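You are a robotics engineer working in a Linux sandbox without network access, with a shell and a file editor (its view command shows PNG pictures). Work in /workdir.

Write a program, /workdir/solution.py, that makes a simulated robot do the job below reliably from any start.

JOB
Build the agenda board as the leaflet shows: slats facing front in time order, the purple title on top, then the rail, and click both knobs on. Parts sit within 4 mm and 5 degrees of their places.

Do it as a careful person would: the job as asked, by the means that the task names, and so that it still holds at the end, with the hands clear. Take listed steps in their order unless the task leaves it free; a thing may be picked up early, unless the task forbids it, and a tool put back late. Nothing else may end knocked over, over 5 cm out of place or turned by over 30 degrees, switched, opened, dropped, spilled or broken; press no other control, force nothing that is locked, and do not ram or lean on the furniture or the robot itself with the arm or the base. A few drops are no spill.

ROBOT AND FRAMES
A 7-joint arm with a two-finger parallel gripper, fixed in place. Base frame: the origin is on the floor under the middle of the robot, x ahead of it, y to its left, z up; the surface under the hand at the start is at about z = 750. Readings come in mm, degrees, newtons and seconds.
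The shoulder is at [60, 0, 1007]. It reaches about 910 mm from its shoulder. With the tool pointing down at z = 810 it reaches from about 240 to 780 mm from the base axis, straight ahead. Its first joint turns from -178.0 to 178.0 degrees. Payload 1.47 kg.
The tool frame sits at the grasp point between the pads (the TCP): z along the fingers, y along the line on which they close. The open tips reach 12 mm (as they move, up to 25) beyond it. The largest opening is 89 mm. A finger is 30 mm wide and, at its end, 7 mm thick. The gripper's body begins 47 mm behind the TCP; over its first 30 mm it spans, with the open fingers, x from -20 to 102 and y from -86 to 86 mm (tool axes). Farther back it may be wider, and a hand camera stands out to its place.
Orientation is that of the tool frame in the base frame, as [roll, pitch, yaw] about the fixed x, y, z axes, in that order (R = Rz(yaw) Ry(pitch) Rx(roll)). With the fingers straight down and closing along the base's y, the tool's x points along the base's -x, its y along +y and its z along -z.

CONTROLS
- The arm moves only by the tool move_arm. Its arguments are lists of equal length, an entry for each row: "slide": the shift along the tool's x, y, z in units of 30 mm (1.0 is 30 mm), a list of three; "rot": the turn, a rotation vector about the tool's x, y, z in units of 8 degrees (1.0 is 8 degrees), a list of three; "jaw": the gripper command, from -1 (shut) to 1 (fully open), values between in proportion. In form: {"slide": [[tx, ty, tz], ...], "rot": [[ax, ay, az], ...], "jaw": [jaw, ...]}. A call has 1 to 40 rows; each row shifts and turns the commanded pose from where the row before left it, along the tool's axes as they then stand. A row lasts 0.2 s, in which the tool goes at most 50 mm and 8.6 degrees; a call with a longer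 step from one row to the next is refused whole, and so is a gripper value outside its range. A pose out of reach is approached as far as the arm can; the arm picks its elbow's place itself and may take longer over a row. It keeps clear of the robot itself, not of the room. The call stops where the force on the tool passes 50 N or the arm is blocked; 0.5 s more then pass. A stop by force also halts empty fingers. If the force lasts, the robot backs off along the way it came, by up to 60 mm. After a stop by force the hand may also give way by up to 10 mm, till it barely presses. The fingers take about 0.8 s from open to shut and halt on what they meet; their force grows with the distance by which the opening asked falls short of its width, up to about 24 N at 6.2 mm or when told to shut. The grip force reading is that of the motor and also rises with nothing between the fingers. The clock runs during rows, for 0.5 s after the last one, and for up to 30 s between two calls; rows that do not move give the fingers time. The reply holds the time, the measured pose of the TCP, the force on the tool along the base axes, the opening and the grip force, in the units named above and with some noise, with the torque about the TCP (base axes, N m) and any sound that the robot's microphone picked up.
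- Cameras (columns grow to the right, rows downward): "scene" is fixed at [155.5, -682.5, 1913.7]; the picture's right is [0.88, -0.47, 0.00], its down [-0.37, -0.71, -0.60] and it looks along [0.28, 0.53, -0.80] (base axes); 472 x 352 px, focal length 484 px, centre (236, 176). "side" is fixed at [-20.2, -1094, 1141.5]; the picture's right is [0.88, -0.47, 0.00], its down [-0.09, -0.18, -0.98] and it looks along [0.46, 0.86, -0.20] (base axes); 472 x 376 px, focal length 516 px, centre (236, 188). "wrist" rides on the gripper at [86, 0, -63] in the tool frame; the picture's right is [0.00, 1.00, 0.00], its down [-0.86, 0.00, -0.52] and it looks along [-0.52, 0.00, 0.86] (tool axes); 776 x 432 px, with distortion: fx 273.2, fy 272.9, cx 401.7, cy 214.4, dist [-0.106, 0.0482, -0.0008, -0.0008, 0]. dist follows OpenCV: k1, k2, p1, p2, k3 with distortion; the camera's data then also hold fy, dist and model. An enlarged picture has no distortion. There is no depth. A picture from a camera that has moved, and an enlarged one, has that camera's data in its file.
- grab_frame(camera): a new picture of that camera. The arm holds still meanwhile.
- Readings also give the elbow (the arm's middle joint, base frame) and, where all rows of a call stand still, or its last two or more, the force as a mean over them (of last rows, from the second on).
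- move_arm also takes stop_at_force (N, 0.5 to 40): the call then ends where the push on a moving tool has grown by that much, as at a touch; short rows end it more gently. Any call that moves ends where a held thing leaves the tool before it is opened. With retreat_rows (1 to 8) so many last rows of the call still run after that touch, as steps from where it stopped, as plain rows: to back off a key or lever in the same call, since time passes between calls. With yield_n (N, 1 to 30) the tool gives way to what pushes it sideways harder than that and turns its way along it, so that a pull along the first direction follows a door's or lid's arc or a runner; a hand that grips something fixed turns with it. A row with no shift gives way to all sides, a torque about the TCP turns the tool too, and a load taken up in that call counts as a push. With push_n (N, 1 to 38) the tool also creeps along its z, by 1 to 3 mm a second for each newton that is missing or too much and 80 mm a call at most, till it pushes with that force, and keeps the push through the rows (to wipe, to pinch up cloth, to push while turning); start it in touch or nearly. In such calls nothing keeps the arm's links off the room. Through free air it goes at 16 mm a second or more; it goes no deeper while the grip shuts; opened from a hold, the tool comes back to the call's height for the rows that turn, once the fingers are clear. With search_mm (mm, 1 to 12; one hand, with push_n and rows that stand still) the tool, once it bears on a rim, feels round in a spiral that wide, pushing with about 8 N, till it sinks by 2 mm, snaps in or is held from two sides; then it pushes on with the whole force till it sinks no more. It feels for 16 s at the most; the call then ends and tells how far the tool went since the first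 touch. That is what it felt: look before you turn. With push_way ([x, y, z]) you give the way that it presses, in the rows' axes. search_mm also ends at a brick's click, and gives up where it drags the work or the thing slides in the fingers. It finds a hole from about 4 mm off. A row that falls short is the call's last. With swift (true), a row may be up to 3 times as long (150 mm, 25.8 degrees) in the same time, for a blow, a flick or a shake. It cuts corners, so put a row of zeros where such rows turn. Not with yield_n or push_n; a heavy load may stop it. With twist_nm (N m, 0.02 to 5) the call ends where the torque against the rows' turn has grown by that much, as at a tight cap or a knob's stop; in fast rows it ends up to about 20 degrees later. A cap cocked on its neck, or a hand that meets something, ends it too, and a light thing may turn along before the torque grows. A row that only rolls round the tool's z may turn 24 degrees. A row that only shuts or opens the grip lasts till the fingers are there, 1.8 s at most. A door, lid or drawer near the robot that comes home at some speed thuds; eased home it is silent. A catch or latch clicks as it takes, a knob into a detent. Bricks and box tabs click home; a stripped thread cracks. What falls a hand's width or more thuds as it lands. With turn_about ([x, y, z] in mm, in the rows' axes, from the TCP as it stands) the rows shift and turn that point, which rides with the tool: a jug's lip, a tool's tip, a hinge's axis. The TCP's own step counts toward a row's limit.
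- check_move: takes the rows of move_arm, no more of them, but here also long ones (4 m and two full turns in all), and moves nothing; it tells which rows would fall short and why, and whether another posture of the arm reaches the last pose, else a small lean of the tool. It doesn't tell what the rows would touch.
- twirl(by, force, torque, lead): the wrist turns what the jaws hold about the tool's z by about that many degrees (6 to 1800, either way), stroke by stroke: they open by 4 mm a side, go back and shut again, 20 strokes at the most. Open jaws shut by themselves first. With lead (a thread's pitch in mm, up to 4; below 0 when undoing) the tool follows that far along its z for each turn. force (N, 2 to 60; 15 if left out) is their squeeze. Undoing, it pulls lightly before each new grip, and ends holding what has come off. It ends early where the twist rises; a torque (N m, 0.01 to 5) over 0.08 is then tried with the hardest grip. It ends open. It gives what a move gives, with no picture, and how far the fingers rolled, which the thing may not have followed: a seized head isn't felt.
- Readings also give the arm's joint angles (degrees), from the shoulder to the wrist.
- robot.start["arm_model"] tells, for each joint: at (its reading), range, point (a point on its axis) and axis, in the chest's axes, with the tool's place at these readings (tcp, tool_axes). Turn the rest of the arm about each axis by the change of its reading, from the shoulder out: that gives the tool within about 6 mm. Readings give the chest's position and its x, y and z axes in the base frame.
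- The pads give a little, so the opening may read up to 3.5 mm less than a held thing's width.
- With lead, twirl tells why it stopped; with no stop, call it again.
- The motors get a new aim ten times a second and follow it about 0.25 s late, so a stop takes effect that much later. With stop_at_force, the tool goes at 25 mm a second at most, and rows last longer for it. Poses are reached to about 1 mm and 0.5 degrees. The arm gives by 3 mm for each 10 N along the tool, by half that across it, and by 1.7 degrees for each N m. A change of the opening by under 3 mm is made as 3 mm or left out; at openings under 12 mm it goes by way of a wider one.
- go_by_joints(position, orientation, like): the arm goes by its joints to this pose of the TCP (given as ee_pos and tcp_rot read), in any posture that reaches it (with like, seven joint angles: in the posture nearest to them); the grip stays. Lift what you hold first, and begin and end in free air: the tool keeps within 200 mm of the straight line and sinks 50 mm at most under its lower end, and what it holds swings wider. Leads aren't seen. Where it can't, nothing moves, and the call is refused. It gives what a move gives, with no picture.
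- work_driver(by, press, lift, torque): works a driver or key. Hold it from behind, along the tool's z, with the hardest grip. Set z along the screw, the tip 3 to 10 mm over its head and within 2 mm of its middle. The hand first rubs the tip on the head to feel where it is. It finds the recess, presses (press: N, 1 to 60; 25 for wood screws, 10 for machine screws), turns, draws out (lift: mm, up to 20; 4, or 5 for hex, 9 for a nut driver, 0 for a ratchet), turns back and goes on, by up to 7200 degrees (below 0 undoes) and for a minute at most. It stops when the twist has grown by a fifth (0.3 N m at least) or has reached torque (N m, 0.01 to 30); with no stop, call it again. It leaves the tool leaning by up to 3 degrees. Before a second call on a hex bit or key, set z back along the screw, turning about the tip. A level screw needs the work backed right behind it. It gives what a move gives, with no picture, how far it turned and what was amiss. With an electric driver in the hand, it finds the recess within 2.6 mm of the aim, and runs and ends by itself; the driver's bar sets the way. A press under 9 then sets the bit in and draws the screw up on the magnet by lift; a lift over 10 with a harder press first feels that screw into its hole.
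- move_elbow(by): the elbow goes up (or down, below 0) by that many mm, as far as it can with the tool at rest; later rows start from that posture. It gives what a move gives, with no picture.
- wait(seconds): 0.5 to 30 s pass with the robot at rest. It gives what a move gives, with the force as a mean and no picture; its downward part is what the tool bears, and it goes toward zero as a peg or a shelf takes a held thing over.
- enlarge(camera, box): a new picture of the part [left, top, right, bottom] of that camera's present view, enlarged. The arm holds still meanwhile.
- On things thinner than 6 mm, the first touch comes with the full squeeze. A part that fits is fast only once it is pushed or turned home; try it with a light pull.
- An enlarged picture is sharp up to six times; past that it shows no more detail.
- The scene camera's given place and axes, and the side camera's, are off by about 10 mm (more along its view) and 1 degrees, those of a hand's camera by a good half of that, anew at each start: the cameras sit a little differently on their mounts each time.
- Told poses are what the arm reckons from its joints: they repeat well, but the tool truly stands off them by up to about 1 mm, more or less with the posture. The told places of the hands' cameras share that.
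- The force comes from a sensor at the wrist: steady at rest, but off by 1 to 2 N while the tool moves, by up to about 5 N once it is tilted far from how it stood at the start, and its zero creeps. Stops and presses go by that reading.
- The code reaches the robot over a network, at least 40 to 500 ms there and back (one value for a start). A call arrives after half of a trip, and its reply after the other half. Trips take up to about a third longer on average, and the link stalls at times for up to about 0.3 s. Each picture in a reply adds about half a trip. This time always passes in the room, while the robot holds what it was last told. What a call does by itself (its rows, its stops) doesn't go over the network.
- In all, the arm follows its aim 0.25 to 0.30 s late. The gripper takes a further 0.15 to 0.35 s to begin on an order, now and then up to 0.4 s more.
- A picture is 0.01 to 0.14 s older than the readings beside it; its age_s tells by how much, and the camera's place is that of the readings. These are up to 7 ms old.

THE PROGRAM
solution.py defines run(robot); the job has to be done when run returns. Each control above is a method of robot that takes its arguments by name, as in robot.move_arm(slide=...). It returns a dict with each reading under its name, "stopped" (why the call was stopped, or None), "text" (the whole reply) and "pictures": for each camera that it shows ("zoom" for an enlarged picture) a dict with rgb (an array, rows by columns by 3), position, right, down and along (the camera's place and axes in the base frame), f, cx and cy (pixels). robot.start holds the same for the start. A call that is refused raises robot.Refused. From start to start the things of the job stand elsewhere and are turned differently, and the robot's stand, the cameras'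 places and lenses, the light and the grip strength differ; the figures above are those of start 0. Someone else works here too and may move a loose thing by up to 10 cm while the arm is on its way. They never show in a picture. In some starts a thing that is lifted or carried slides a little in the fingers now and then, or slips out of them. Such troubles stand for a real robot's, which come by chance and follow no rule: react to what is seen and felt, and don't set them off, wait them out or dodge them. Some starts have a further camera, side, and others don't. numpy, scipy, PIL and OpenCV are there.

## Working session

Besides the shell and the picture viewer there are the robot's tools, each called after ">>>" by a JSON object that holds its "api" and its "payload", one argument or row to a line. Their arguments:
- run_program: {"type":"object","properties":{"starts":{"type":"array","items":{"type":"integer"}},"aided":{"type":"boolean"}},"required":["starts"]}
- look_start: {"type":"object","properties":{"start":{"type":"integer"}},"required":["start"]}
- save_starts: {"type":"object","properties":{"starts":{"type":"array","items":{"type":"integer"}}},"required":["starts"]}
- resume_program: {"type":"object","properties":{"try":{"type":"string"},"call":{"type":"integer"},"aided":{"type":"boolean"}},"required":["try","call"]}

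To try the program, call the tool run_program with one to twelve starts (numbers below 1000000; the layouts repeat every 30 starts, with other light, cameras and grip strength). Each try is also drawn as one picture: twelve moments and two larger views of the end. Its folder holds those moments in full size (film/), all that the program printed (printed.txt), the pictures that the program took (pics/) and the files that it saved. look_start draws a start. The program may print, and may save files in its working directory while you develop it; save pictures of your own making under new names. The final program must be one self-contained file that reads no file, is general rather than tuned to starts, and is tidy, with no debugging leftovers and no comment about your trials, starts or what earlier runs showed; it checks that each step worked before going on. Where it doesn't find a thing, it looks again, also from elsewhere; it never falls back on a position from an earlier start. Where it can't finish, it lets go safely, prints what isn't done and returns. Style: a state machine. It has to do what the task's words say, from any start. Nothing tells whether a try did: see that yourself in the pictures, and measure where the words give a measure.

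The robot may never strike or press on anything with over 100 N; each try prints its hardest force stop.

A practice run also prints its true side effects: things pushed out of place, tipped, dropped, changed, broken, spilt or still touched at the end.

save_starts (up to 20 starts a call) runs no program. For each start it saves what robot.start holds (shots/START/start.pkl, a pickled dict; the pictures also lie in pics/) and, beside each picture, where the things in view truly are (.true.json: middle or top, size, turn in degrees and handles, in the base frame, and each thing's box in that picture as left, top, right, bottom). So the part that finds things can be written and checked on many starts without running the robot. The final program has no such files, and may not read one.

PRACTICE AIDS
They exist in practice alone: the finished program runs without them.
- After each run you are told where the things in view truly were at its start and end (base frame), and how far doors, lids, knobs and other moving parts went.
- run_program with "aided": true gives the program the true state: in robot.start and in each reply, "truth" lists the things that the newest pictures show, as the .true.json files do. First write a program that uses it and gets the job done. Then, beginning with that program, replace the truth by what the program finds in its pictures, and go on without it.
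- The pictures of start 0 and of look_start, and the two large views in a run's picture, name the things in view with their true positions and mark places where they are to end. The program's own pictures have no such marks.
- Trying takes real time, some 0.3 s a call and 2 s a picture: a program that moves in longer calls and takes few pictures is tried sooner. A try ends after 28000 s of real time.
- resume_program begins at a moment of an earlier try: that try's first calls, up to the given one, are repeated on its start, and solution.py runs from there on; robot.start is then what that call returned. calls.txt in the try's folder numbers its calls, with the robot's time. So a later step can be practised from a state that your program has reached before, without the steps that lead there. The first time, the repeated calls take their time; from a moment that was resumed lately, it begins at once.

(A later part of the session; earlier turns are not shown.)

```bash
cd /workdir; ls; wc -l src/*.py dev/*.py; cat src/a_geometry.py src/b_vision.py
```

```text
dev
pics
runs
shots
solution.py
src
start0
tmp
   241 src/a_geometry.py
   251 src/b_vision.py
   114 src/c_survey.py
   154 src/d_motion.py
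   121 src/e_arm.py
    80 src/f_grasps.py
   368 src/g_builder.py
    54 dev/base.py
     8 dev/cams.py
  1329 dev/core.py
     8 dev/layouts.py
    23 dev/m1.py
    35 dev/m2.py
    84 dev/meas.py
     8 dev/mont.py
    13 dev/ov.py
    29 dev/reach.py
    18 dev/rp.py
    17 dev/scan.py
    13 dev/summ.py
    16 dev/t1.py
    24 dev/t10.py
    18 dev/t2.py
    23 dev/t3.py
     7 dev/t4.py
    13 dev/t5.py
     6 dev/t6.py
    15 dev/t7.py
     9 dev/t8.py
    15 dev/t9.py
     7 dev/tile.py
    79 dev/wrap.py
    12 dev/x1.py
  3212 total
"""Builds the agenda board: two posts, seven slats, the top rail and two knobs.

Everything is found with the wrist camera: roughly by colour and outline in a plan view of
the table, then exactly by fitting the part's edges in an enlarged picture. A state machine
takes each part through FIND, PICK, CARRY, INSERT and CHECK, and goes back to FIND when a
step did not work. Lengths are mm, angles degrees, poses 4x4 matrices in the base frame.
"""
import enum
import functools
import itertools
from dataclasses import dataclass

import cv2
import numpy as np
from numpy.linalg import inv, norm
from scipy.ndimage import map_coordinates
from scipy.optimize import least_squares
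from scipy.spatial import ConvexHull
from scipy.spatial.transform import Rotation

TABLE = 750.0
UP = np.array([0.0, 0.0, 1.0])
NOTHING = np.zeros((0, 4, 4))


# ------------------------------------------------------------------------------ geometry

def pose(position=(0, 0, 0), turn=(0, 0, 0)):
    """A pose from a position and a rotation vector."""
    result = np.eye(4)
    result[:3, :3] = Rotation.from_rotvec(turn, degrees=True).as_matrix()
    result[:3, 3] = position
    return result


def level(x=0.0, y=0.0, z=0.0, yaw=0.0):
    return pose((x, y, z), (0, 0, yaw))


def pitched(angle):
    return pose(turn=(0, angle, 0))


def rolled(angle):
    return pose(turn=(angle, 0, 0))


def nudge(change):
    """A pose from six numbers: three shifts and three turns."""
    return pose(change[:3], change[3:6])


def raised(frame, height):
    return level(z=height) @ frame


def mapped(frame, points):
    return np.asarray(points, float) @ frame[:3, :3].T + frame[:3, 3]


def turn_of(frame):
    return Rotation.from_matrix(frame[:3, :3]).as_rotvec(degrees=True)


def bearing(vector):
    return np.degrees(np.arctan2(vector[1], vector[0]))


def toward(angle):
    return np.array([np.cos(np.radians(angle)), np.sin(np.radians(angle)), 0.0])


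def wrapped(angle):
    return (angle + 180.0) % 360.0 - 180.0


def difference(first, second):
    """Distance and angle between two poses."""
    step = inv(first) @ second
    return norm(step[:3, 3]), norm(turn_of(step))


def unit(vectors):
    return vectors / (norm(vectors, axis=-1, keepdims=True) + 1e-12)


def across(vectors, axes):
    """Unit vectors along the part of `vectors` that is square to the unit vectors `axes`."""
    return unit(vectors - (vectors * axes).sum(axis=-1, keepdims=True) * axes)


def box(x, y, z):
    """A box, as the matrix that maps the cube from -1 to 1 onto these three ranges."""
    ranges = np.array([x, y, z], float)
    result = np.diag([*np.ptp(ranges, axis=1) / 2, 1.0])
    result[:3, 3] = ranges.mean(axis=1)
    return result


def gaps(moving, fixed, ample=25.0):
    """For each row of moving boxes, its least gap to the fixed ones; `ample` at the most."""
    extents = (np.abs(moving[..., None, :3, :3]).sum(axis=-1) + np.abs(fixed[:, :3, :3]).sum(axis=-1))
    near = (np.abs(moving[..., None, :3, 3] - fixed[:, :3, 3]) < extents + ample).all(axis=-1)
    rows, columns, partners = np.nonzero(near)
    first, second = moving[rows, columns, :3], fixed[partners, :3]
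    edges = np.concatenate([first[..., :3], second[..., :3]], axis=-1)
    sides = unit(edges.transpose(0, 2, 1))
    crossed = np.cross(sides[:, :3, None], sides[:, None, 3:]).reshape(-1, 9, 3)
    axes = unit(np.concatenate([sides, crossed + 1e-6 * sides[:, :1]], axis=1))
    apart = np.abs(axes @ (first - second)[..., 3:])[..., 0] - np.abs(axes @ edges).sum(axis=-1)
    least = np.full(len(moving), ample)
    np.minimum.at(least, rows, apart.max(axis=1, initial=-np.inf))
    return least


def behind(boxes, eye, points):
    """Which points are in or behind one of the boxes, as seen from the eye."""
    hidden = np.zeros(len(points), bool)
    for back in map(inv, boxes):
        start, rays = mapped(back, eye)[:, None], back[:3, :3] @ (points - eye).T + 1e-12
        low, high = (-1 - start) / rays, (1 - start) / rays
        enters = np.maximum(np.minimum(low, high).max(axis=0), 0)
        hidden |= enters < np.minimum(np.maximum(low, high).min(axis=0), 1)
    return hidden


def box_corners(x, y, z):
    return np.array(list(itertools.product(x, y, z)), float)


def lathe_corners(profile, x=0.0, facets=24):
    return np.array([radius * toward(angle) + (x, 0, z) for radius, z in profile
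                     for angle in np.arange(facets) * 360.0 / facets])


class Solid:
    """A convex body: its face planes and its edges, each with the normals on both sides."""

    def __init__(self, corners):
        hull = ConvexHull(corners)
        self.corners = corners
        self.planes = np.unique(hull.equations.round(6), axis=0)
        normals = hull.equations[:, :3]
        self.edges = [(*corners[np.delete(hull.simplices[face], k)], normals[face], normals[other])
                      for face, others in enumerate(hull.neighbors)
                      for k, other in enumerate(others)
                      if other > face and normals[face] @ normals[other] < 0.9999]

    def heights(self, points):
        return points @ self.planes[:, :3].T + self.planes[:, 3]

    def hides(self, eye, points):
        """Which points lie behind the body, as seen from the eye."""
        near, far = self.heights(eye) + 0.1, self.heights(points) + 0.1
        crossing = near / np.where(near == far, 1e-9, near - far)
        enters = np.where((near > 0) & (far <= 0), crossing, 0.0).max(axis=1)
        leaves = np.where((near <= 0) & (far > 0), crossing, 1.0).min(axis=1)
        return (enters < leaves) & ~((near > 0) & (far > 0)).any(axis=1)


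class Shape:
    """Convex bodies joined to one part, with sample points along the edges that may show."""

    def __init__(self, bodies, lines=(), spacing=4.0, creases=True):
        self.solids = [Solid(corners) for corners in bodies]
        self.corners = np.vstack(bodies)
        self.low, self.high = self.corners.min(axis=0), self.corners.max(axis=0)
        self.middle = (self.low + self.high) / 2
        self.boxes = np.array([box(*zip(body.min(axis=0), body.max(axis=0))) for body in bodies])
        self.creases = creases
        groups = [self._sample(lines, spacing)] if lines else []
        for solid in self.solids:
            samples = self._sample(solid.edges, spacing)
            for other in self.solids:
                if other is not solid:
                    samples = samples[other.heights(samples[:, 0]).max(axis=1) > 0.05]
            groups.append(samples)
        self.points, self.tangents, self.left, self.right = np.vstack(groups).transpose(1, 0, 2)

    @staticmethod
    def _sample(edges, spacing):
        samples = []
        for start, end, left, right in edges:
            length = norm(end - start)
            count = max(1, int(length / spacing), min(8, int(length / 0.8)) if length > 4 else 0)
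            for share in (np.arange(count) + 1) / (count + 1):
                samples.append([start + share * (end - start), (end - start) / length, left, right])
        return np.array(samples)

    def showing(self, eye):
        """Which samples lie on the outline or on a clearly seen crease."""
        rays = eye - self.points
        rays /= norm(rays, axis=1, keepdims=True)
        left, right = (rays * self.left).sum(axis=1), (rays * self.right).sum(axis=1)
        shown = (left > 0) != (right > 0)
        if self.creases:
            sharp = (self.left * self.right).sum(axis=1) < 0.5
            shown |= sharp & (np.minimum(left, right) > 0.15)
        for solid in self.solids:
            shown[shown] &= ~solid.hides(eye, self.points[shown])
        return shown


# ------------------------------------------------------------------------------- the kit
# Each part has its origin in the middle of its underside, x along it and its front at -y.

PLINTH_HEIGHT = 36.0
SOCKET_X, SOCKET_FLOOR = 106.0, 7.5
POST_HEIGHT, PIN_HEIGHT, PIN_X = 198.0, 18.0, -4.0
POST_TOP = SOCKET_FLOOR + POST_HEIGHT
HOLE_X = SOCKET_X - PIN_X
SLAT_HEIGHT, RAIL_HEIGHT, KNOB_HEIGHT = 24.0, 8.0, 26.0
BLOCK_SOCKET_X, HOLDER_FLOOR, REST_HEIGHT = 30.0, 6.0, 14.0

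# The slats from the bottom up, as the leaflet shows them, with the range of their hues when
# the table's colour is taken for white.
SLAT_HUES = {"blue": (212, 234), "teal": (172, 208), "green": (85, 170), "yellow": (42, 72),
             "orange": (15, 39), "red": (-20, 13), "purple": (236, 285)}


def groove_lip(side):
    section = [(2.9, 0), (9, 0), (9, POST_HEIGHT), (5.9, POST_HEIGHT), (2.9, POST_HEIGHT - 6)]
    return np.array([(x, side * y, z) for x in (5, 12) for y, z in section], float)


def hole_rim(x, radius, z):
    ring = lathe_corners([(radius, z)], x)
    return [(start, end, UP, -UP) for start, end in zip(ring, np.roll(ring, 1, axis=0))]


PLINTH = Shape([np.vstack([box_corners((-135, 135), (-55, 55), (2.7, 20)),
                           box_corners((-135, 135), (-28, 28), (PLINTH_HEIGHT,))])], creases=False)
BLOCK = Shape([box_corners((-55, 55), (-30, 30), (0, 36))])
POST = Shape([box_corners((-12, 5), (-9, 9), (0, POST_HEIGHT)), groove_lip(1), groove_lip(-1),
              lathe_corners([(4, POST_HEIGHT), (4, POST_HEIGHT + 13),
                             (2, POST_HEIGHT + PIN_HEIGHT)], PIN_X, 12)], spacing=5.0)
SLAT = Shape([box_corners((-100, 100), (-2.5, 2.5), (0, SLAT_HEIGHT))])
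RAIL = Shape([box_corners((-124, 124), (-11, 11), (0, RAIL_HEIGHT))],
             hole_rim(HOLE_X, 5.2, RAIL_HEIGHT) + hole_rim(-HOLE_X, 5.2, RAIL_HEIGHT))
KNOB = Shape([lathe_corners([(11, 0), (11, 14)]),
              lathe_corners([(11, 13), (12.5, 16), (12.5, 21), (7, KNOB_HEIGHT)])], creases=False)


# -------------------------------------------------------------------------------- vision

class Picture:
    """A wrist camera picture. `mount` corrects the told camera pose; `hand` masks the fingers."""

    def __init__(self, data, mount, hand=()):
        self.rgb = np.ascontiguousarray(data["rgb"])
        self.told = np.eye(4)
        axes = np.column_stack([data["right"], data["down"], data["along"]])
        self.told[:3, :3] = Rotation.from_matrix(axes).as_matrix()
        self.told[:3, 3] = data["position"]
        self.camera = self.told @ mount
        self.focal = np.array([data["f"], data.get("fy", data["f"])])
        self.centre = np.array([data["cx"], data["cy"]]) - 0.5
        self.distortion = data.get("dist")
        self.size = np.array(self.rgb.shape[1::-1])
        self.hand = list(hand)
        self.tones = cv2.GaussianBlur(np.log(self.rgb.astype(np.float32) + 25), (0, 0), 0.8)

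    def project(self, points):
        """Pixels of points in the camera's frame; what is out of view lands outside."""
        plane = np.clip(points[..., :2] / np.maximum(points[..., 2:], 1e-3), -3, 3)
        if self.distortion is not None:
            k1, k2, p1, p2 = self.distortion[:4]
            x, y = plane[..., 0], plane[..., 1]
            r2 = x * x + y * y
            gain = 1 + k1 * r2 + k2 * r2 * r2
            plane = np.stack([x * gain + 2 * p1 * x * y + p2 * (r2 + 2 * x * x),
                              y * gain + 2 * p2 * x * y + p1 * (r2 + 2 * y * y)], axis=-1)
        return plane * self.focal + self.centre

    def inside(self, pixels, border=2.0):
        return ((pixels > border) & (pixels < self.size - 1 - border)).all(axis=-1)

    def covered(self, points, others=()):
        """Which base-frame points are behind the hand or behind other boxes."""
        return behind([*self.hand, *others], self.camera[:3, 3], points)

    def sample(self, image, points, others=()):
        """The image's values at a grid of base-frame points, and where these are in view."""
        pixels = self.project(mapped(inv(self.camera), points)).astype(np.float32)
        seen = self.inside(pixels)
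        seen[seen] = ~self.covered(points[seen], others)
        return cv2.remap(image, pixels[..., 0], pixels[..., 1], cv2.INTER_LINEAR), seen


def face_grid(frame, xs, ys, zs):
    """A two-dimensional grid of points on a face; one of the three ranges is a single value."""
    grid = np.stack(np.meshgrid(xs, ys, zs, indexing="ij"), axis=-1).squeeze()
    return mapped(frame, grid)


class Sight:
    """The edges of one shape that one picture should show when the shape is near `frame`."""

    def __init__(self, picture, shape, frame, others=()):
        self.picture = picture
        shown = shape.showing(mapped(inv(frame), picture.camera[:3, 3]))
        points = mapped(frame, shape.points[shown])
        pixels = picture.project(mapped(inv(picture.camera), points))
        shown[shown] = picture.inside(pixels, 4) & ~picture.covered(points, others)
        self.points, self.tangents = shape.points[shown], shape.tangents[shown]
        ways = np.abs(self.tangents).argmax(axis=1)
        self.weights = 1 / np.sqrt(np.bincount(ways, minlength=3)[ways] + 4)
        self.lengthwise = ways == np.argmax(shape.high - shape.low)

    def pixels(self, relative):
        """Where the samples fall, the edges' normals there, and the pixels per mm."""
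        points = mapped(relative, self.points)
        pixels = self.picture.project(points)
        along = self.picture.project(points + 0.01 * self.tangents @ relative[:3, :3].T) - pixels
        along /= norm(along, axis=1, keepdims=True) + 1e-12
        return pixels, along[:, ::-1] * (1, -1), self.picture.focal[0] / np.median(points[:, 2])

    def edges(self, relative, reach):
        """The picture's best edge within `reach` mm of each sample, and whether there is one."""
        pixels, normals, scale = self.pixels(relative)
        reach = np.clip(reach * scale, 2.5, 30)
        steps = np.arange(-reach - 1, reach + 1.01, 0.5)
        along = normals[:, ::-1] * (1, -1)
        grid = (pixels[:, None, None] + steps[:, None, None] * normals[:, None, None]
                + np.arange(-2, 3)[:, None] * along[:, None, None])
        profile = np.stack([map_coordinates(self.picture.tones[..., channel],
                                            [grid[..., 1], grid[..., 0]], order=1, mode="nearest")
                            for channel in range(3)], axis=-1).mean(axis=2)
        slope = norm(profile[:, 2:] - profile[:, :-2], axis=-1)
        before, peak, after, steps = slope[:, :-2], slope[:, 1:-1], slope[:, 2:], steps[2:-2]
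        merit = ((peak >= before) & (peak >= after)) * np.sqrt(peak) * np.exp(-(steps / reach) ** 2)
        best = np.arange(len(merit)), merit.argmax(axis=1)
        bend = np.minimum(before[best] - 2 * peak[best] + after[best], -1e-9)
        offsets = steps[best[1]] + np.clip(0.25 * (before[best] - after[best]) / bend, -0.5, 0.5)
        clear = (merit[best] > 0) & (peak[best] > 0.025)
        return pixels + offsets[:, None] * normals, normals, clear, scale

    def support(self, relative):
        """From 0 to 1: how well the picture confirms both the long edges and the ends."""
        if len(self.points) < 12:
            return 0.0
        found, normals, clear, scale = self.edges(relative, 1.2)
        misses = np.abs(((self.pixels(relative)[0] - found) * normals).sum(axis=1))
        hits = clear & (misses < max(1.2, 0.4 * scale))
        sides, ends = [hits[group].mean() if group.sum() > 4 else hits.mean()
                       for group in (self.lengthwise, ~self.lengthwise)]
        return np.sqrt(sides * (0.1 + 0.9 * ends))

    def contrast(self, relative, look):
        """How much the image `look` differs between the two sides of the edges."""
        if len(self.points) < 12:
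            return 0.0
        pixels, normals, scale = self.pixels(relative)
        first, second = [map_coordinates(look, (pixels + side * scale * normals).T[::-1], order=1)
                         for side in (2, -2)]
        return np.abs(first - second).mean()

    def scores(self, relatives, step, tones):
        """How well each of many poses puts the samples on edges of `tones`, to `step` mm."""
        _, normals, scale = self.pixels(relatives[len(relatives) // 2])
        blur = max(1.0, 0.45 * step * scale)
        soft = cv2.GaussianBlur(tones, (0, 0), blur).reshape(*tones.shape[:2], -1)
        dy, dx = np.gradient(soft * blur, axis=(0, 1))
        tensor = np.stack([dx * dx, 2 * dx * dy, dy * dy], axis=-1).sum(axis=2)
        keep = np.linspace(0, len(normals) - 1, min(160, len(normals))).astype(int)
        nx, ny = normals[keep].T
        across, lengthwise = np.c_[nx * nx, nx * ny, ny * ny], np.c_[ny * ny, -nx * ny, nx * nx]
        scores = []
        for batch in np.array_split(relatives, len(relatives) // 2000 + 1):
            points = self.points[keep] @ batch[:, :3, :3].transpose(0, 2, 1) + batch[:, None, :3, 3]
            pixels = self.picture.project(points)
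            column, row = np.clip(np.rint(pixels), 0, self.picture.size - 1).astype(int).T
            local = tensor[row.T, column.T]
            strength = np.sqrt(np.maximum((local * (across - 2 * lengthwise)).sum(axis=-1), 0))
            scores.append(np.average(self.picture.inside(pixels) * strength / (strength + 0.04),
                                     axis=1, weights=self.weights[keep]))
        return np.concatenate(scores)


def refine(sights, relatives, sigma, start=None, reaches=(2.5, 1.5, 1.0, 0.6, 0.4)):
    """Robust least squares: the parameters for which `relatives(parameters)`, the poses of
    the sights' shapes in their cameras, fit the pictures. `sigma` is their prior spread."""
    sigma = np.maximum(sigma, 1e-6)
    values = np.zeros(len(sigma)) if start is None else np.array(start, float)
    free = np.flatnonzero(sigma > 1e-5)
    for reach in reaches:
        found = [sight.edges(relative, reach) for sight, relative in zip(sights, relatives(values))]

        def misses(trial):
            return np.concatenate([
                ((sight.picture.project(mapped(relative, sight.points)) - pixels) * normals)
                .sum(axis=1)[clear]
                for sight, relative, (pixels, normals, clear, _)
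                in zip(sights, relatives(trial), found)])

        slack = np.concatenate([np.full(clear.sum(), max(0.6, 0.3 * reach * scale))
                                for _, _, clear, scale in found])
        now = misses(values)
        slopes = np.column_stack([(misses(values + 0.01 * np.eye(len(values))[k]) - now) / 0.01
                                  for k in free])
        for _ in range(4):
            weights = 0.5 / (1 + (now / slack) ** 2) ** 2
            normal = slopes.T @ (slopes * weights[:, None]) + np.diag(sigma[free] ** -2)
            values[free] -= np.linalg.solve(
                normal, slopes.T @ (weights * now) + values[free] / sigma[free] ** 2)
            now = misses(values)
    return values


def locate(pictures, shape, guess, span, sigma, others=(), pivot=None, tones=None):
    """The shape's pose near `guess`, and the share of its edges that the pictures confirm.

    Both `span` (how far to search) and `sigma` (how freely to fit) give three shifts and three
    turns in the axes of `pivot`, by default the shape's own at its middle. `tones` may turn a
    picture into an image in which only this shape stands out."""
    if pivot is None:
        pivot = guess @ pose(shape.middle)
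    lever = inv(pivot) @ guess
    sights = [Sight(picture, shape, guess, others) for picture in pictures]
    sights = [sight for sight in sights if len(sight.points) >= 12]
    if not sights:
        return guess, 0.0
    squares = mapped(lever, sights[0].points) ** 2
    radii = np.sqrt(np.percentile(squares.sum(axis=1, keepdims=True) - squares, 80, axis=0))
    travel = np.array(span) * np.r_[1, 1, 1, np.radians(radii)]
    step = 1.2
    while np.prod(2 * np.ceil(travel / step) + 1) > 16000:
        step *= 1.1
    changes = np.array(list(itertools.product(*[
        np.linspace(-reach, reach, 2 * int(np.ceil(way / step)) + 1)
        for reach, way in zip(span, travel)])))
    trials = np.tile(np.eye(4), (len(changes), 1, 1))
    trials[:, :3, :3] = Rotation.from_rotvec(changes[:, 3:], degrees=True).as_matrix()
    trials[:, :3, 3] = changes[:, :3]
    scores = sum(sight.scores(inv(sight.picture.camera) @ pivot @ trials @ lever, step,
                              tones(sight.picture) if tones else sight.picture.tones)
                 for sight in sights)
    best = guess, 0.0
    for _ in range(1 if tones else 3):
        values = changes[scores.argmax()]
        scores[np.abs((changes - values) * travel / np.maximum(span, 1e-9)).max(axis=1)
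               < 2.5 * step] = -1
        for reaches in ((1.5 * step, step, 1.0), (1.0, 0.6, 0.4)):
            frame = pivot @ nudge(values) @ lever
            sights = [Sight(picture, shape, frame, others) for picture in pictures]
            sights = [sight for sight in sights if len(sight.points) >= 12]
            if sights:
                values = refine(sights, lambda change: [
                    inv(sight.picture.camera) @ pivot @ nudge(change) @ lever for sight in sights],
                    sigma, values, reaches)
        frame = pivot @ nudge(values) @ lever
        support = np.mean([sight.support(inv(sight.picture.camera) @ frame)
                           for sight in sights] or [0.0])
        if support > best[1] + 0.03:
            best = frame, support
        if scores.max() < 0:
            break
    return best


def calibrate(pictures, sightings):
    """From the plinth's poses as fitted in each picture: the correction of the camera's mount
    under which all pictures show one plinth, the pose of that, and its support."""
    x, y, _ = np.mean([at[:3, 3] for at in sightings], axis=0)
    plinth = level(x, y, TABLE, bearing(sum(at[:3, 0] for at in sightings)))
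    sigma = np.array([6, 6, 6, 1, 1, 1, 8, 8, 0.4, 0.01, 0.01, 3] + [0.25] * (3 * len(pictures)))

    def relatives(values):
        return [inv(picture.told @ nudge(values[:6])) @ pose(shift) @ plinth @ nudge(values[6:12])
                for picture, shift in zip(pictures, values[12:].reshape(-1, 3))]

    def corners(poses):
        return np.ravel([picture.project(mapped(relative, PLINTH.corners))
                         for picture, relative in zip(pictures, poses)])

    seen = corners([inv(picture.camera) @ at for picture, at in zip(pictures, sightings)])
    values = least_squares(lambda trial: np.r_[corners(relatives(trial)) - seen, trial / sigma],
                           np.zeros(len(sigma)), loss="soft_l1", x_scale=sigma).x
    for reaches in ((4, 3, 2), (1.5, 1.0, 0.6, 0.6)):
        sights = [Sight(picture, PLINTH, picture.camera @ relative)
                  for picture, relative in zip(pictures, relatives(values))]
        values = refine(sights, relatives, sigma, values, reaches)
    supports = [sight.support(relative) for sight, relative in zip(sights, relatives(values))]
    return nudge(values[:6]), plinth @ nudge(values[6:12]), np.mean(supports)


def print_contrast(picture, frame, half_length, half_depth, heights):
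    """How strongly the front face of the thing at `frame` is lettered."""
    grid = face_grid(frame, np.arange(-half_length, half_length, 0.4), [-half_depth], np.arange(*heights, 0.4))
    tones, seen = picture.sample(picture.tones, grid)
    ripple = norm(tones - cv2.blur(tones, (1, 25)), axis=-1)
    return np.percentile(ripple[seen], 90) if seen.any() else 0.0
```

```bash
cd /workdir; cat src/c_survey.py src/d_motion.py
```

```text
# -------------------------------------------------------------------------------- survey

def ramp(values, low, high):
    return np.clip((values - low) / (high - low), 0, 1).astype(np.float32)


def look_of(rgb, table, look):
    """How much each pixel has the look, from 0 to 1, judged against the table's colour. A look
    is a slat's name, "wood", "metal", "dark", "black", or "any" for all but the table."""
    soft = cv2.GaussianBlur(rgb.astype(np.float32), (0, 0), 0.7)
    if look in SLAT_HUES:
        hue, saturation, value = cv2.split(cv2.cvtColor(soft / np.float32(table), cv2.COLOR_RGB2HSV))
        low, high = SLAT_HUES[look]
        least = {"green": 0.22, "purple": 0.28, "teal": 0.33}.get(look, 0.42)
        return (ramp(np.abs(wrapped(hue - (low + high) / 2)) - (high - low) / 2, 3, -3)
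                * ramp(saturation, least - 0.07, least + 0.07) * ramp(value, 0.12, 0.3))
    red, green, blue = cv2.split(np.log((soft + 8) / np.float32(table + 8)))
    warm, bright = red - blue, (red + green + blue) / 3
    plain = ramp(np.abs(green - (red + blue) / 2), 0.25, 0.15)
    if look == "wood":
        return ramp(warm, 0.08, 0.25) * ramp(warm, 1.1, 0.8) * plain
    if look == "metal":
        return ramp(warm, -0.06, -0.22) * ramp(warm, -0.9, -0.7) * ramp(bright, -0.9, -0.6) * plain
    if look == "dark":
        return ramp(bright, -0.25, -0.6) * ramp(warm, 0.0, -0.15) * plain
    if look == "black":
        return ramp(bright, -0.55, -0.95) * ramp(warm, 0.35, 0.15)
    return np.maximum(ramp(np.abs(warm), 0.1, 0.22), ramp(bright, -0.6, -0.9))


class Survey:
    """Plan views of the table from wide pictures, in which things are spotted by their look."""

    CELL = 3.0
    XS, YS = np.arange(220.0, 920.0, CELL), np.arange(-580.0, 860.0, CELL)

    def __init__(self, pictures, others=()):
        self.pictures, self.others = pictures, others
        self.plan = functools.cache(self._plan)
        self.colours = [self._table_colour(picture) for picture in pictures]
        self.colour = np.mean(self.colours, axis=0)
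        taken, known = self.plan("any", TABLE)
        self.bare = (taken < 0.5) & (known > 0)
        self.edge = self.YS[self.bare.sum(axis=0) * self.CELL > 110].max(initial=0.0)

    def _grid(self, z):
        return face_grid(np.eye(4), self.XS, self.YS, [z])

    def _table_colour(self, picture):
        """The commonest warm tint on the table's plane."""
        rgb, seen = picture.sample(picture.rgb, self._grid(TABLE)[::4, self.YS < 500][:, ::4])
        warm = np.log((rgb[seen, 0] + 8.0) / (rgb[seen, 2] + 8.0))
        return np.median(rgb[seen][warm >= np.percentile(warm, 40)], axis=0)

    def _plan(self, look, z):
        """How much each cell at that height has the look, and whether it was seen. A slat's
        colour counts in any picture, all else only where all that show the cell agree."""
        views = [picture.sample(look_of(picture.rgb, colour, look), self._grid(z), self.others)
                 for picture, colour in zip(self.pictures, self.colours)]
        looks, seen = map(np.array, zip(*views))
        merged = (looks * seen).max(axis=0) if look in SLAT_HUES else np.where(seen, looks, 1).min(axis=0)
        return np.float32(merged * seen.any(axis=0)), np.float32(seen.any(axis=0))

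    def spot(self, look, z, length, width, gap, rim):
        """Level poses on the table of patches of that look, height and size, the best first.
        From `gap` mm outside the patch, a rim has to look different."""
        alike, known = self.plan(look, z)
        other = known - (alike if look in SLAT_HUES else self.plan("any", z)[0])
        layers = np.dstack([alike * (self.YS < self.edge), known, other])
        boxes = [tuple(2 * int((side / 2 + grown) / self.CELL) + 1 for side in (length, width))
                 for grown in (0, gap, gap + rim)]
        inner, between, outer = np.prod(boxes, axis=1)
        middle, apart = np.array(alike.shape) / 2, max(0.4 * length, 24)
        patches = []
        step = 180.0 if length == width else np.degrees(max(10.0, width / 3) / length)
        for yaw in np.arange(0.0, 180.0, step):
            axes = level(yaw=yaw)[:2, :2]
            half = (middle @ np.abs(axes)).astype(int)
            warp = np.c_[axes, middle - axes @ half]
            turned = cv2.warpAffine(layers, warp[::-1], tuple(2 * half),
                                    flags=cv2.INTER_LINEAR | cv2.WARP_INVERSE_MAP)
            sums = [cv2.boxFilter(turned, -1, box, normalize=False) for box in boxes]
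            inside, around = sums[0] / inner, (sums[2] - sums[1]) / (outer - between)
            scores = (inside[..., 0] / np.maximum(inside[..., 1], 0.8)
                      * (around[..., 2] / np.maximum(around[..., 1], 0.8)) ** 3)
            for _ in range(6):
                _, score, _, cell = cv2.minMaxLoc(scores)
                cv2.circle(scores, cell, int(apart / self.CELL), 0, -1)
                x, y = warp @ (*cell, 1) * self.CELL + (self.XS[0], self.YS[0])
                patches.append((score, level(x, y, TABLE, yaw)))
        distinct = []
        for score, at in sorted(patches, key=lambda patch: -patch[0]):
            if score > 0.06 and all(difference(at, other)[0] > apart for other in distinct):
                distinct.append(at)
        return distinct

    def clearance(self, points):
        """How far the points are from whatever is not bare table."""
        bare = cv2.medianBlur(np.uint8(self.bare), 3)
        distances = cv2.distanceTransform(np.pad(bare, 1), cv2.DIST_L2, 3)[1:-1, 1:-1] * self.CELL
        cells = (points[..., :2] - (self.XS[0], self.YS[0])) / self.CELL
        return map_coordinates(distances, np.moveaxis(cells, -1, 0), order=1)

    def clutter(self, near):
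        """Boxes for whatever stands around a place, the thing there left out."""
        levels = np.array([10, 26, 50, 80])
        solid = np.cumprod([self.plan("any", TABLE + z)[0][::4, ::4] > 0.5 for z in levels], axis=0)
        grid, heights = self._grid(TABLE)[::4, ::4], (solid.T * levels).max(axis=-1).T
        away = norm(grid[..., :2] - near[:2], axis=-1)
        chosen = (heights > 0) & (away > 32) & (away < 140)
        return np.array([pose(foot) @ box((-6, 6), (-6, 6), (0, height))
                         for foot, height in zip(grid[chosen], heights[chosen])]).reshape(-1, 4, 4)


# --------------------------------------------------------------------------------- reach

SHOULDER = np.array([60.0, 0.0, 1007.0])
UPPER_ARM, FOREARM, ELBOW_OFFSET, WRIST_OFFSET, HAND_LENGTH = 297.6, 351.1, 77.5, 76.0, 247.0
LEAST_STRETCH, MOST_STRETCH, MOST_ROLL = 190.0, 641.0, 163.0
FULL_OPENING, FINGER_REACH = 89.0, 25.0
DOWN = rolled(180)
HAND_BODY = np.array([box((-30, 30), (-52, 52), (-100, -47)), box((-38, 38), (-52, 52), (-154, -100)),
                      box((-56, -33), (-17, 17), (-122, -84)), box((-38, 38), (-38, 38), (-200, -154)),
                      pose((92.7, 0, -74), (0, -31, 0)) @ box((-14, 14), (-22, 22), (-14, 14)),
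                      pose((65, 0, -105), (0, -42, 0)) @ box((-36, 36), (-15, 15), (-7, 7))])


def finger_boxes(opening):
    """The fingers and their links in the tool frame; the tips draw back as they open."""
    half = opening / 2
    tip = FINGER_REACH - 13 * (opening / FULL_OPENING) ** 2
    sections = [((half, half + 9), (tip - 12, tip)), ((half, half + 13), (tip - 40, tip - 12)),
                ((0.6 * half + 4, half + 28), (-36, tip - 40)), ((8, 0.7 * half + 55), (-57, -32))]
    return np.array([box((-15, 15), side * np.array(ys), zs) for ys, zs in sections for side in (1, -1)])


def aimed(position, heading, tilt):
    """The tool pointing down with its camera toward `heading`, then tilted that way."""
    return level(*position, heading) @ DOWN @ pitched(tilt)


def heading_of(tool):
    return bearing(tool[:3, 1]) + 90


def azimuth(point):
    return bearing(point - SHOULDER)


def stretch(tools):
    """The least distance from shoulder to wrist with which the tool poses are reached."""
    axis = tools[..., :3, 2]
    back = SHOULDER - tools[..., :3, 3] + HAND_LENGTH * axis
    return norm(back - WRIST_OFFSET * across(back, axis), axis=-1)


def posture(tools):
    """With the elbow up: the wrist, the elbow, and the way from the tool's axis to the wrist."""
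    axis = tools[..., :3, 2]
    top = tools[..., :3, 3] - HAND_LENGTH * axis
    forearm_end = SHOULDER
    for _ in range(3):
        offset = across(forearm_end - top, axis)
        wrist = top + WRIST_OFFSET * offset
        line, length = unit(wrist - SHOULDER), norm(wrist - SHOULDER, axis=-1, keepdims=True)
        foot = np.clip((length + (UPPER_ARM ** 2 - FOREARM ** 2) / length) / 2, -UPPER_ARM, UPPER_ARM)
        elbow = SHOULDER + foot * line + np.sqrt(UPPER_ARM ** 2 - foot ** 2) * across(UP, line)
        forearm_end = elbow + ELBOW_OFFSET * across(elbow - SHOULDER + UP, unit(wrist - elbow))
    return wrist, elbow, offset


def wrist_roll(tools):
    """The last joint's angle, which is zero with the camera facing away from the robot."""
    offset = posture(tools)[2]
    return np.degrees(np.arctan2((offset * tools[..., :3, 1]).sum(axis=-1),
                                 -(offset * tools[..., :3, 0]).sum(axis=-1)))


def spare_reach(tools):
    """How far the poses are from the arm's limits: mm of stretch or degrees of roll."""
    span = stretch(tools)
    return min(MOST_STRETCH - span.max(), span.min() - LEAST_STRETCH,
               MOST_ROLL - np.abs(wrist_roll(tools)).max())


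def within_reach(tools):
    """The poses, drawn toward or away from the robot as far as the arm's stretch needs."""
    tools = tools.copy()
    for _ in range(3):
        span = stretch(tools)[..., None]
        outward = across(tools[..., :3, 3] - SHOULDER, UP)
        tools[..., :3, 3] += outward * (np.clip(span, LEAST_STRETCH, MOST_STRETCH) - span)
    return tools


def link_boxes(start, end, upward, width, height, overhang):
    along = unit(end - start)
    upward = across(upward, along)
    length = norm(end - start, axis=-1, keepdims=True) / 2 + overhang
    boxes = np.tile(np.eye(4), (len(along), 1, 1))
    boxes[:, :3] = np.stack([along * length, np.cross(upward, along) * width, upward * height,
                             (start + end) / 2], axis=-1)
    return boxes


def body_boxes(tools, carried):
    """For each tool pose the boxes of arm and hand; `carried` adds boxes in the tool frame."""
    wrist, elbow, offset = posture(tools)
    links = [link_boxes(wrist - WRIST_OFFSET * offset, wrist, tools[:, :3, 2], 55, 47, 40),
             link_boxes(wrist, elbow, UP, 65, 52, 0), link_boxes(elbow, SHOULDER, UP, 65, 55, 0)]
    return np.concatenate([tools[:, None] @ np.concatenate([HAND_BODY, carried]),
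                           np.stack(links, axis=1)], axis=1)


def line_between(start, goal, step, turn_step, unwind=False):
    """Poses after `start` up to `goal`. With `unwind` the tool turns about the vertical the
    way round that keeps the last joint off its stop, else the short way."""
    turn = 0.0
    if unwind:
        wanted = azimuth(goal[:3, 3]) - azimuth(start[:3, 3]) - wrist_roll(goal) + wrist_roll(start)
        turn = wanted + wrapped(heading_of(goal) - heading_of(start) - wanted)
    lean = turn_of(inv(start) @ level(yaw=-turn) @ goal)
    way = goal[:3, 3] - start[:3, 3]
    count = int(max(norm(way) / step, (abs(turn) + norm(lean)) / turn_step)) + 1
    shares = np.arange(1, count + 1)[:, None] / count
    poses = np.tile(np.eye(4), (count, 1, 1))
    poses[:, :3, :3] = (Rotation.from_rotvec(shares * turn * UP, degrees=True).as_matrix()
                        @ start[:3, :3] @ Rotation.from_rotvec(shares * lean, degrees=True).as_matrix())
    poses[:, :3, 3] = start[:3, 3] + shares * way
    return poses


def plan_route(start, goal, carried, obstacles, margin=18.0):
    """The shortest route by up to two waypoints that keeps clear of the obstacles, as legs of
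    poses; None if there is none. Near a tight end, that end's own gap is enough."""
    ends = np.array([start, goal])
    end_gaps = gaps(body_boxes(ends, carried), obstacles)

    def leg(first, last):
        poses = within_reach(line_between(first, last, 20.0, 4.0, unwind=True))
        poses[-1] = last
        away = norm(poses[:, None, :3, 3] - ends[:, :3, 3], axis=-1)
        needed = np.minimum(margin, (end_gaps - 1 + 0.1 * away).min(axis=1))
        return poses if (gaps(body_boxes(poses, carried), obstacles) >= needed).all() else None

    shifts = np.array([(0, 0, height) + side * toward(angle) for height in (0, 50, 110, 220)
                       for side, count in ((0, 1), (70, 8), (170, 8))
                       for angle in np.arange(count) * 45.0])
    options = [np.array([end, *within_reach(np.array([pose(shift) @ end for shift in shifts[1:]]))])
               for end in ends]
    leaving = functools.cache(lambda k: leg(start, options[0][k]))
    arriving = functools.cache(lambda k: leg(options[1][k], goal))
    detours = norm(shifts * (1.5, 1.5, 1), axis=1)
    lengths = (detours[:, None] + detours
               + norm(options[0][:, None, :3, 3] - options[1][:, :3, 3], axis=-1))
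    tried = 0
    for out, back in zip(*np.unravel_index(np.argsort(lengths, axis=None), lengths.shape)):
        if (out and leaving(out) is None) or (back and arriving(back) is None):
            continue
        middle = leg(options[0][out], options[1][back])
        if middle is not None:
            return [leaving(out)] * bool(out) + [middle] + [arriving(back)] * bool(back)
        tried += 1
        if tried > 1500:
            break
    return None
```

```bash
cd /workdir; cat src/e_arm.py src/f_grasps.py
```

```text
# ----------------------------------------------------------------------------------- arm

class Trouble(Exception):
    """A step did not work."""


class Arm:
    """The robot's controls in terms of poses: `tool` is where the tool is, `aim` where it was sent."""

    def __init__(self, robot):
        self.robot = robot
        self.sounds = ""
        self._note(robot.start)
        self.aim, self.opening = self.tool, FULL_OPENING
        self.mount = np.eye(4)
        self.wide_angle = Picture(robot.start["pictures"]["wrist"], self.mount)
        self.lens = inv(self.tool) @ self.wide_angle.told

    def _note(self, reply):
        self.tool = pose(reply["ee_pos"])
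        self.tool[:3, :3] = Rotation.from_euler("xyz", reply["tcp_rot"], degrees=True).as_matrix()
        self.width, self.elbow = reply["width"], np.array(reply["elbow"])
        self.force = np.array(reply["contact_force"])
        self.sounds += str(reply.get("heard", ""))

    def follow(self, poses, **options):
        """Sends the tool through the poses, one a row; false if it was stopped on the way."""
        for first in range(0, len(poses), 40):
            rows = np.array(poses[first:first + 40])
            steps = inv(np.array([self.aim, *rows[:-1]])) @ rows
            reply = self.robot.move_arm(slide=(steps[:, :3, 3] / 30).tolist(),
                                        rot=[(turn_of(step) / 8).tolist() for step in steps],
                                        jaw=[2 * self.opening / FULL_OPENING - 1] * len(rows), **options)
            self._note(reply)
            if reply["stopped"]:
                way = np.vstack([line_between(start, goal, 0.25, 0.25)
                                 for start, goal in zip([self.aim, *rows], rows)])
                marks = np.array([(0, 0, 0, 1), (100, 0, 0, 1), (0, 100, 0, 1)]).T
                self.aim = way[norm((way - self.tool) @ marks, axis=(1, 2)).argmin()]
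                return False
            self.aim = rows[-1]
        return True

    def slide(self, *goals, step=40.0, **options):
        """Goes in straight lines through the goals, `step` mm a row."""
        return self.follow([row for start, goal in zip([self.aim, *goals], goals)
                            for row in line_between(start, goal, step, min(8.0, step))], **options)

    def settle(self, goal, focus=(0, 0, 0)):
        """Shifts the aim until the tool's point `focus` stands where `goal` puts it. The arm
        turns in steps of half a degree, so only shifts can do that."""
        for gain in (1.0, 0.6):
            error = mapped(goal, focus) - mapped(self.tool, focus)
            if norm(error) < 0.85:
                break
            self.follow([pose(gain * error) @ self.aim] * 2)

    def travel(self, goal, obstacles, load=NOTHING):
        """Goes to the goal on a free route, with the boxes `load` in the hand."""
        legs = plan_route(self.aim, goal, np.concatenate([finger_boxes(self.width), load]), obstacles)
        if legs is None:
            raise Trouble("there is no free route")
        for poses in legs:
            if not self.slide(*poses[::-2][::-1], step=48.0):
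                raise Trouble("the arm was stopped on its way")
        if norm(self.elbow - posture(goal)[1]) > 90:
            self._note(self.robot.move_elbow(by=200))
        if difference(self.tool, goal)[0] > 2.5:
            self.follow([self.aim] * 3)
        if difference(self.tool, goal)[0] > 3:
            self.aim = self.tool
            self.slide(goal, step=10)
        error = (self.tool - goal)[:3, 3]
        self.aim = pose(error * (1.0 if norm(error) > 3 else 0.3)) @ self.aim
        if norm(error) > 8:
            raise Trouble("the arm fell short")

    def unfold(self, goal):
        """Rises and goes by the joints to the goal, so that the elbow is up."""
        self.slide(within_reach(raised(self.aim, max(0.0, goal[2, 3] - self.aim[2, 3]))))
        self._note(self.robot.go_by_joints(
            position=goal[:3, 3].tolist(),
            orientation=Rotation.from_matrix(goal[:3, :3]).as_euler("xyz", degrees=True).tolist(),
            like=[azimuth(goal[:3, 3]), -20, 0, 110, 0, 60, float(wrist_roll(goal))]))
        self.aim = goal

    def set_opening(self, opening):
        if opening != self.opening:
            self.opening = opening
            self.follow([self.aim])

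    def _picture(self, data):
        picture = Picture(data, self.mount)
        self.tool = picture.told @ inv(self.lens)
        picture.hand = list(self.tool @ np.concatenate([finger_boxes(self.width), HAND_BODY[:1]]))
        return picture

    def wide_picture(self):
        return self._picture(self.robot.grab_frame(camera="wrist")["pictures"]["wrist"])

    def close_picture(self, points, margin):
        """An enlarged picture of the points, as far as they are in view, and `margin` mm around."""
        around = (points[:, None] + margin * np.vstack([np.eye(3), -np.eye(3)])).reshape(-1, 3)
        pixels = self.wide_angle.project(mapped(inv(self.tool @ self.lens @ self.mount), around))
        size = self.wide_angle.size
        low, high = np.clip(pixels.min(axis=0), 0, size), np.clip(pixels.max(axis=0), 0, size)
        half = np.maximum(high - low, size / 6) / 2
        middle = np.clip((low + high) / 2, half, size - half)
        corners = np.rint([*middle - half, *middle + half]).astype(int).tolist()
        return self._picture(self.robot.enlarge(camera="wrist", box=corners)["pictures"]["zoom"])

    def overlook(self, eye, target, turn=0.0):
        """The tool pose that puts the camera at `eye`, or as near as it gets, looking at `target`;
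        `turn` is the camera's heading relative to the way from the robot."""
        heading = azimuth(eye) + turn
        ahead = np.degrees(np.arctan2((target - eye) @ toward(heading), eye[2] - target[2]))
        tool = aimed((0, 0, 0), heading, np.clip(ahead + 18, 0, 45))
        tool[:3, 3] = eye - mapped(tool, self.lens[:3, 3])
        return within_reach(tool)


# -------------------------------------------------------------------------------- grasps

@dataclass(eq=False)
class Grasp:
    frame: np.ndarray       # the tool's pose in the part's frame
    width: float            # the part's width between the fingers
    opening: float          # the opening with which the fingers come and go
    hover: float            # the rise of the tool at which the fingers are clear of the part
    cost: float


def grasp(shape, heading, tilt, offset, lowest, width, opening, cost):
    """A grasp `offset` mm toward the camera, with the fingers' lowest corner at height `lowest`."""
    depth = FINGER_REACH * np.cos(np.radians(tilt)) + 15 * abs(np.sin(np.radians(tilt)))
    frame = aimed(offset * toward(heading) + (lowest + depth) * UP, heading, tilt)
    return Grasp(frame, width, opening, shape.high[2] - lowest + 9, cost)


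@dataclass(eq=False)
class Kind:
    shape: Shape
    grasps: list
    symmetries: tuple       # the turns about the vertical under which the part stays the same
    lift: float             # the rise that takes it clear of where it lay
    peek: tuple             # the shift, toward the camera and across, that bares its place
    doubt: tuple            # how far a lead may be off: along, across and in its turn


POSTS = Kind(POST, [grasp(POST, heading, tilt, 0, POST_HEIGHT - 38, width, width + 16, cost)
                    for heading, width in ((0, 18), (90, 24), (180, 18), (270, 24))
                    for tilt, cost in ((0, 0.5), (10, 0), (20, 0), (28, 0.5), (35, 1.5))],
             (0,), 39, (-40, 0), (26, 26, 22))
SLATS = Kind(SLAT, [grasp(SLAT, heading, tilt, offset, 5, 5, 18, cost) for heading in (0, 180)
                    for tilt, offset, cost in ((20, 8, 0), (25, 18, 1), (16, 2, 1.5))],
             (0,), 34, (0, 0), (38, 15, 7))
RAILS = Kind(RAIL, [grasp(RAIL, 0, tilt, offset, -6, 22, 40, cost)
                    for tilt, offset, cost in ((20, 30, 0), (30, 30, 1), (10, 42, 2))],
             (0, 180), 32, (0, 28), (25, 20, 7))
KNOBS = Kind(KNOB, [grasp(KNOB, 0, tilt, 0, 3.5, 25, 42, cost)
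                    for tilt, cost in ((10, 0.5), (20, 0), (30, 1), (38, 3))],
             tuple(range(0, 360, 15)), 45, (-28, 0), (22, 22, 0))
KINDS = {"post": POSTS, "rail": RAILS, "knob": KNOBS, **dict.fromkeys(SLAT_HUES, SLATS)}


@dataclass(eq=False)
class Move:
    """One part's way from where it is to a place, in one grasp."""
    grasp: Grasp
    source: np.ndarray
    place: np.ndarray
    rise: float             # the height above the place from which the part is put in
    cost: float
    final: bool = True      # false where the part is only set down to be grasped anew


def strain(tools, opening, obstacles):
    """A cost for tool poses near the arm's limits or near obstacles; infinite if impossible."""
    spare = spare_reach(tools)
    if spare < 0:
        return np.inf
    gap = gaps(body_boxes(tools, finger_boxes(opening)), obstacles).min()
    return 30 / (spare + 6) + 8 / gap if gap > 2.5 else np.inf


def plan_move(kind, source, place, rise, obstacles, grasps=None):
    """The easiest move of a part from `source` to `place`, or None."""
    def easiest(frame, grip, heights):
        frames = [frame @ level(yaw=turn) for turn in kind.symmetries]
        costs = [strain(np.array([raised(frame, height) for height in heights]) @ grip.frame,
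                        grip.opening, obstacles) for frame in frames]
        return frames[np.argmin(costs)], min(costs)

    moves = []
    for grip in grasps or kind.grasps:
        start, first = easiest(source, grip, (0, max(kind.lift, grip.hover)))
        end, second = easiest(place, grip, np.linspace(0, max(rise, grip.hover), 5))
        moves.append(Move(grip, start, end, rise, grip.cost + first + second))
    return min((move for move in moves if move.cost < np.inf), key=lambda move: move.cost, default=None)
```

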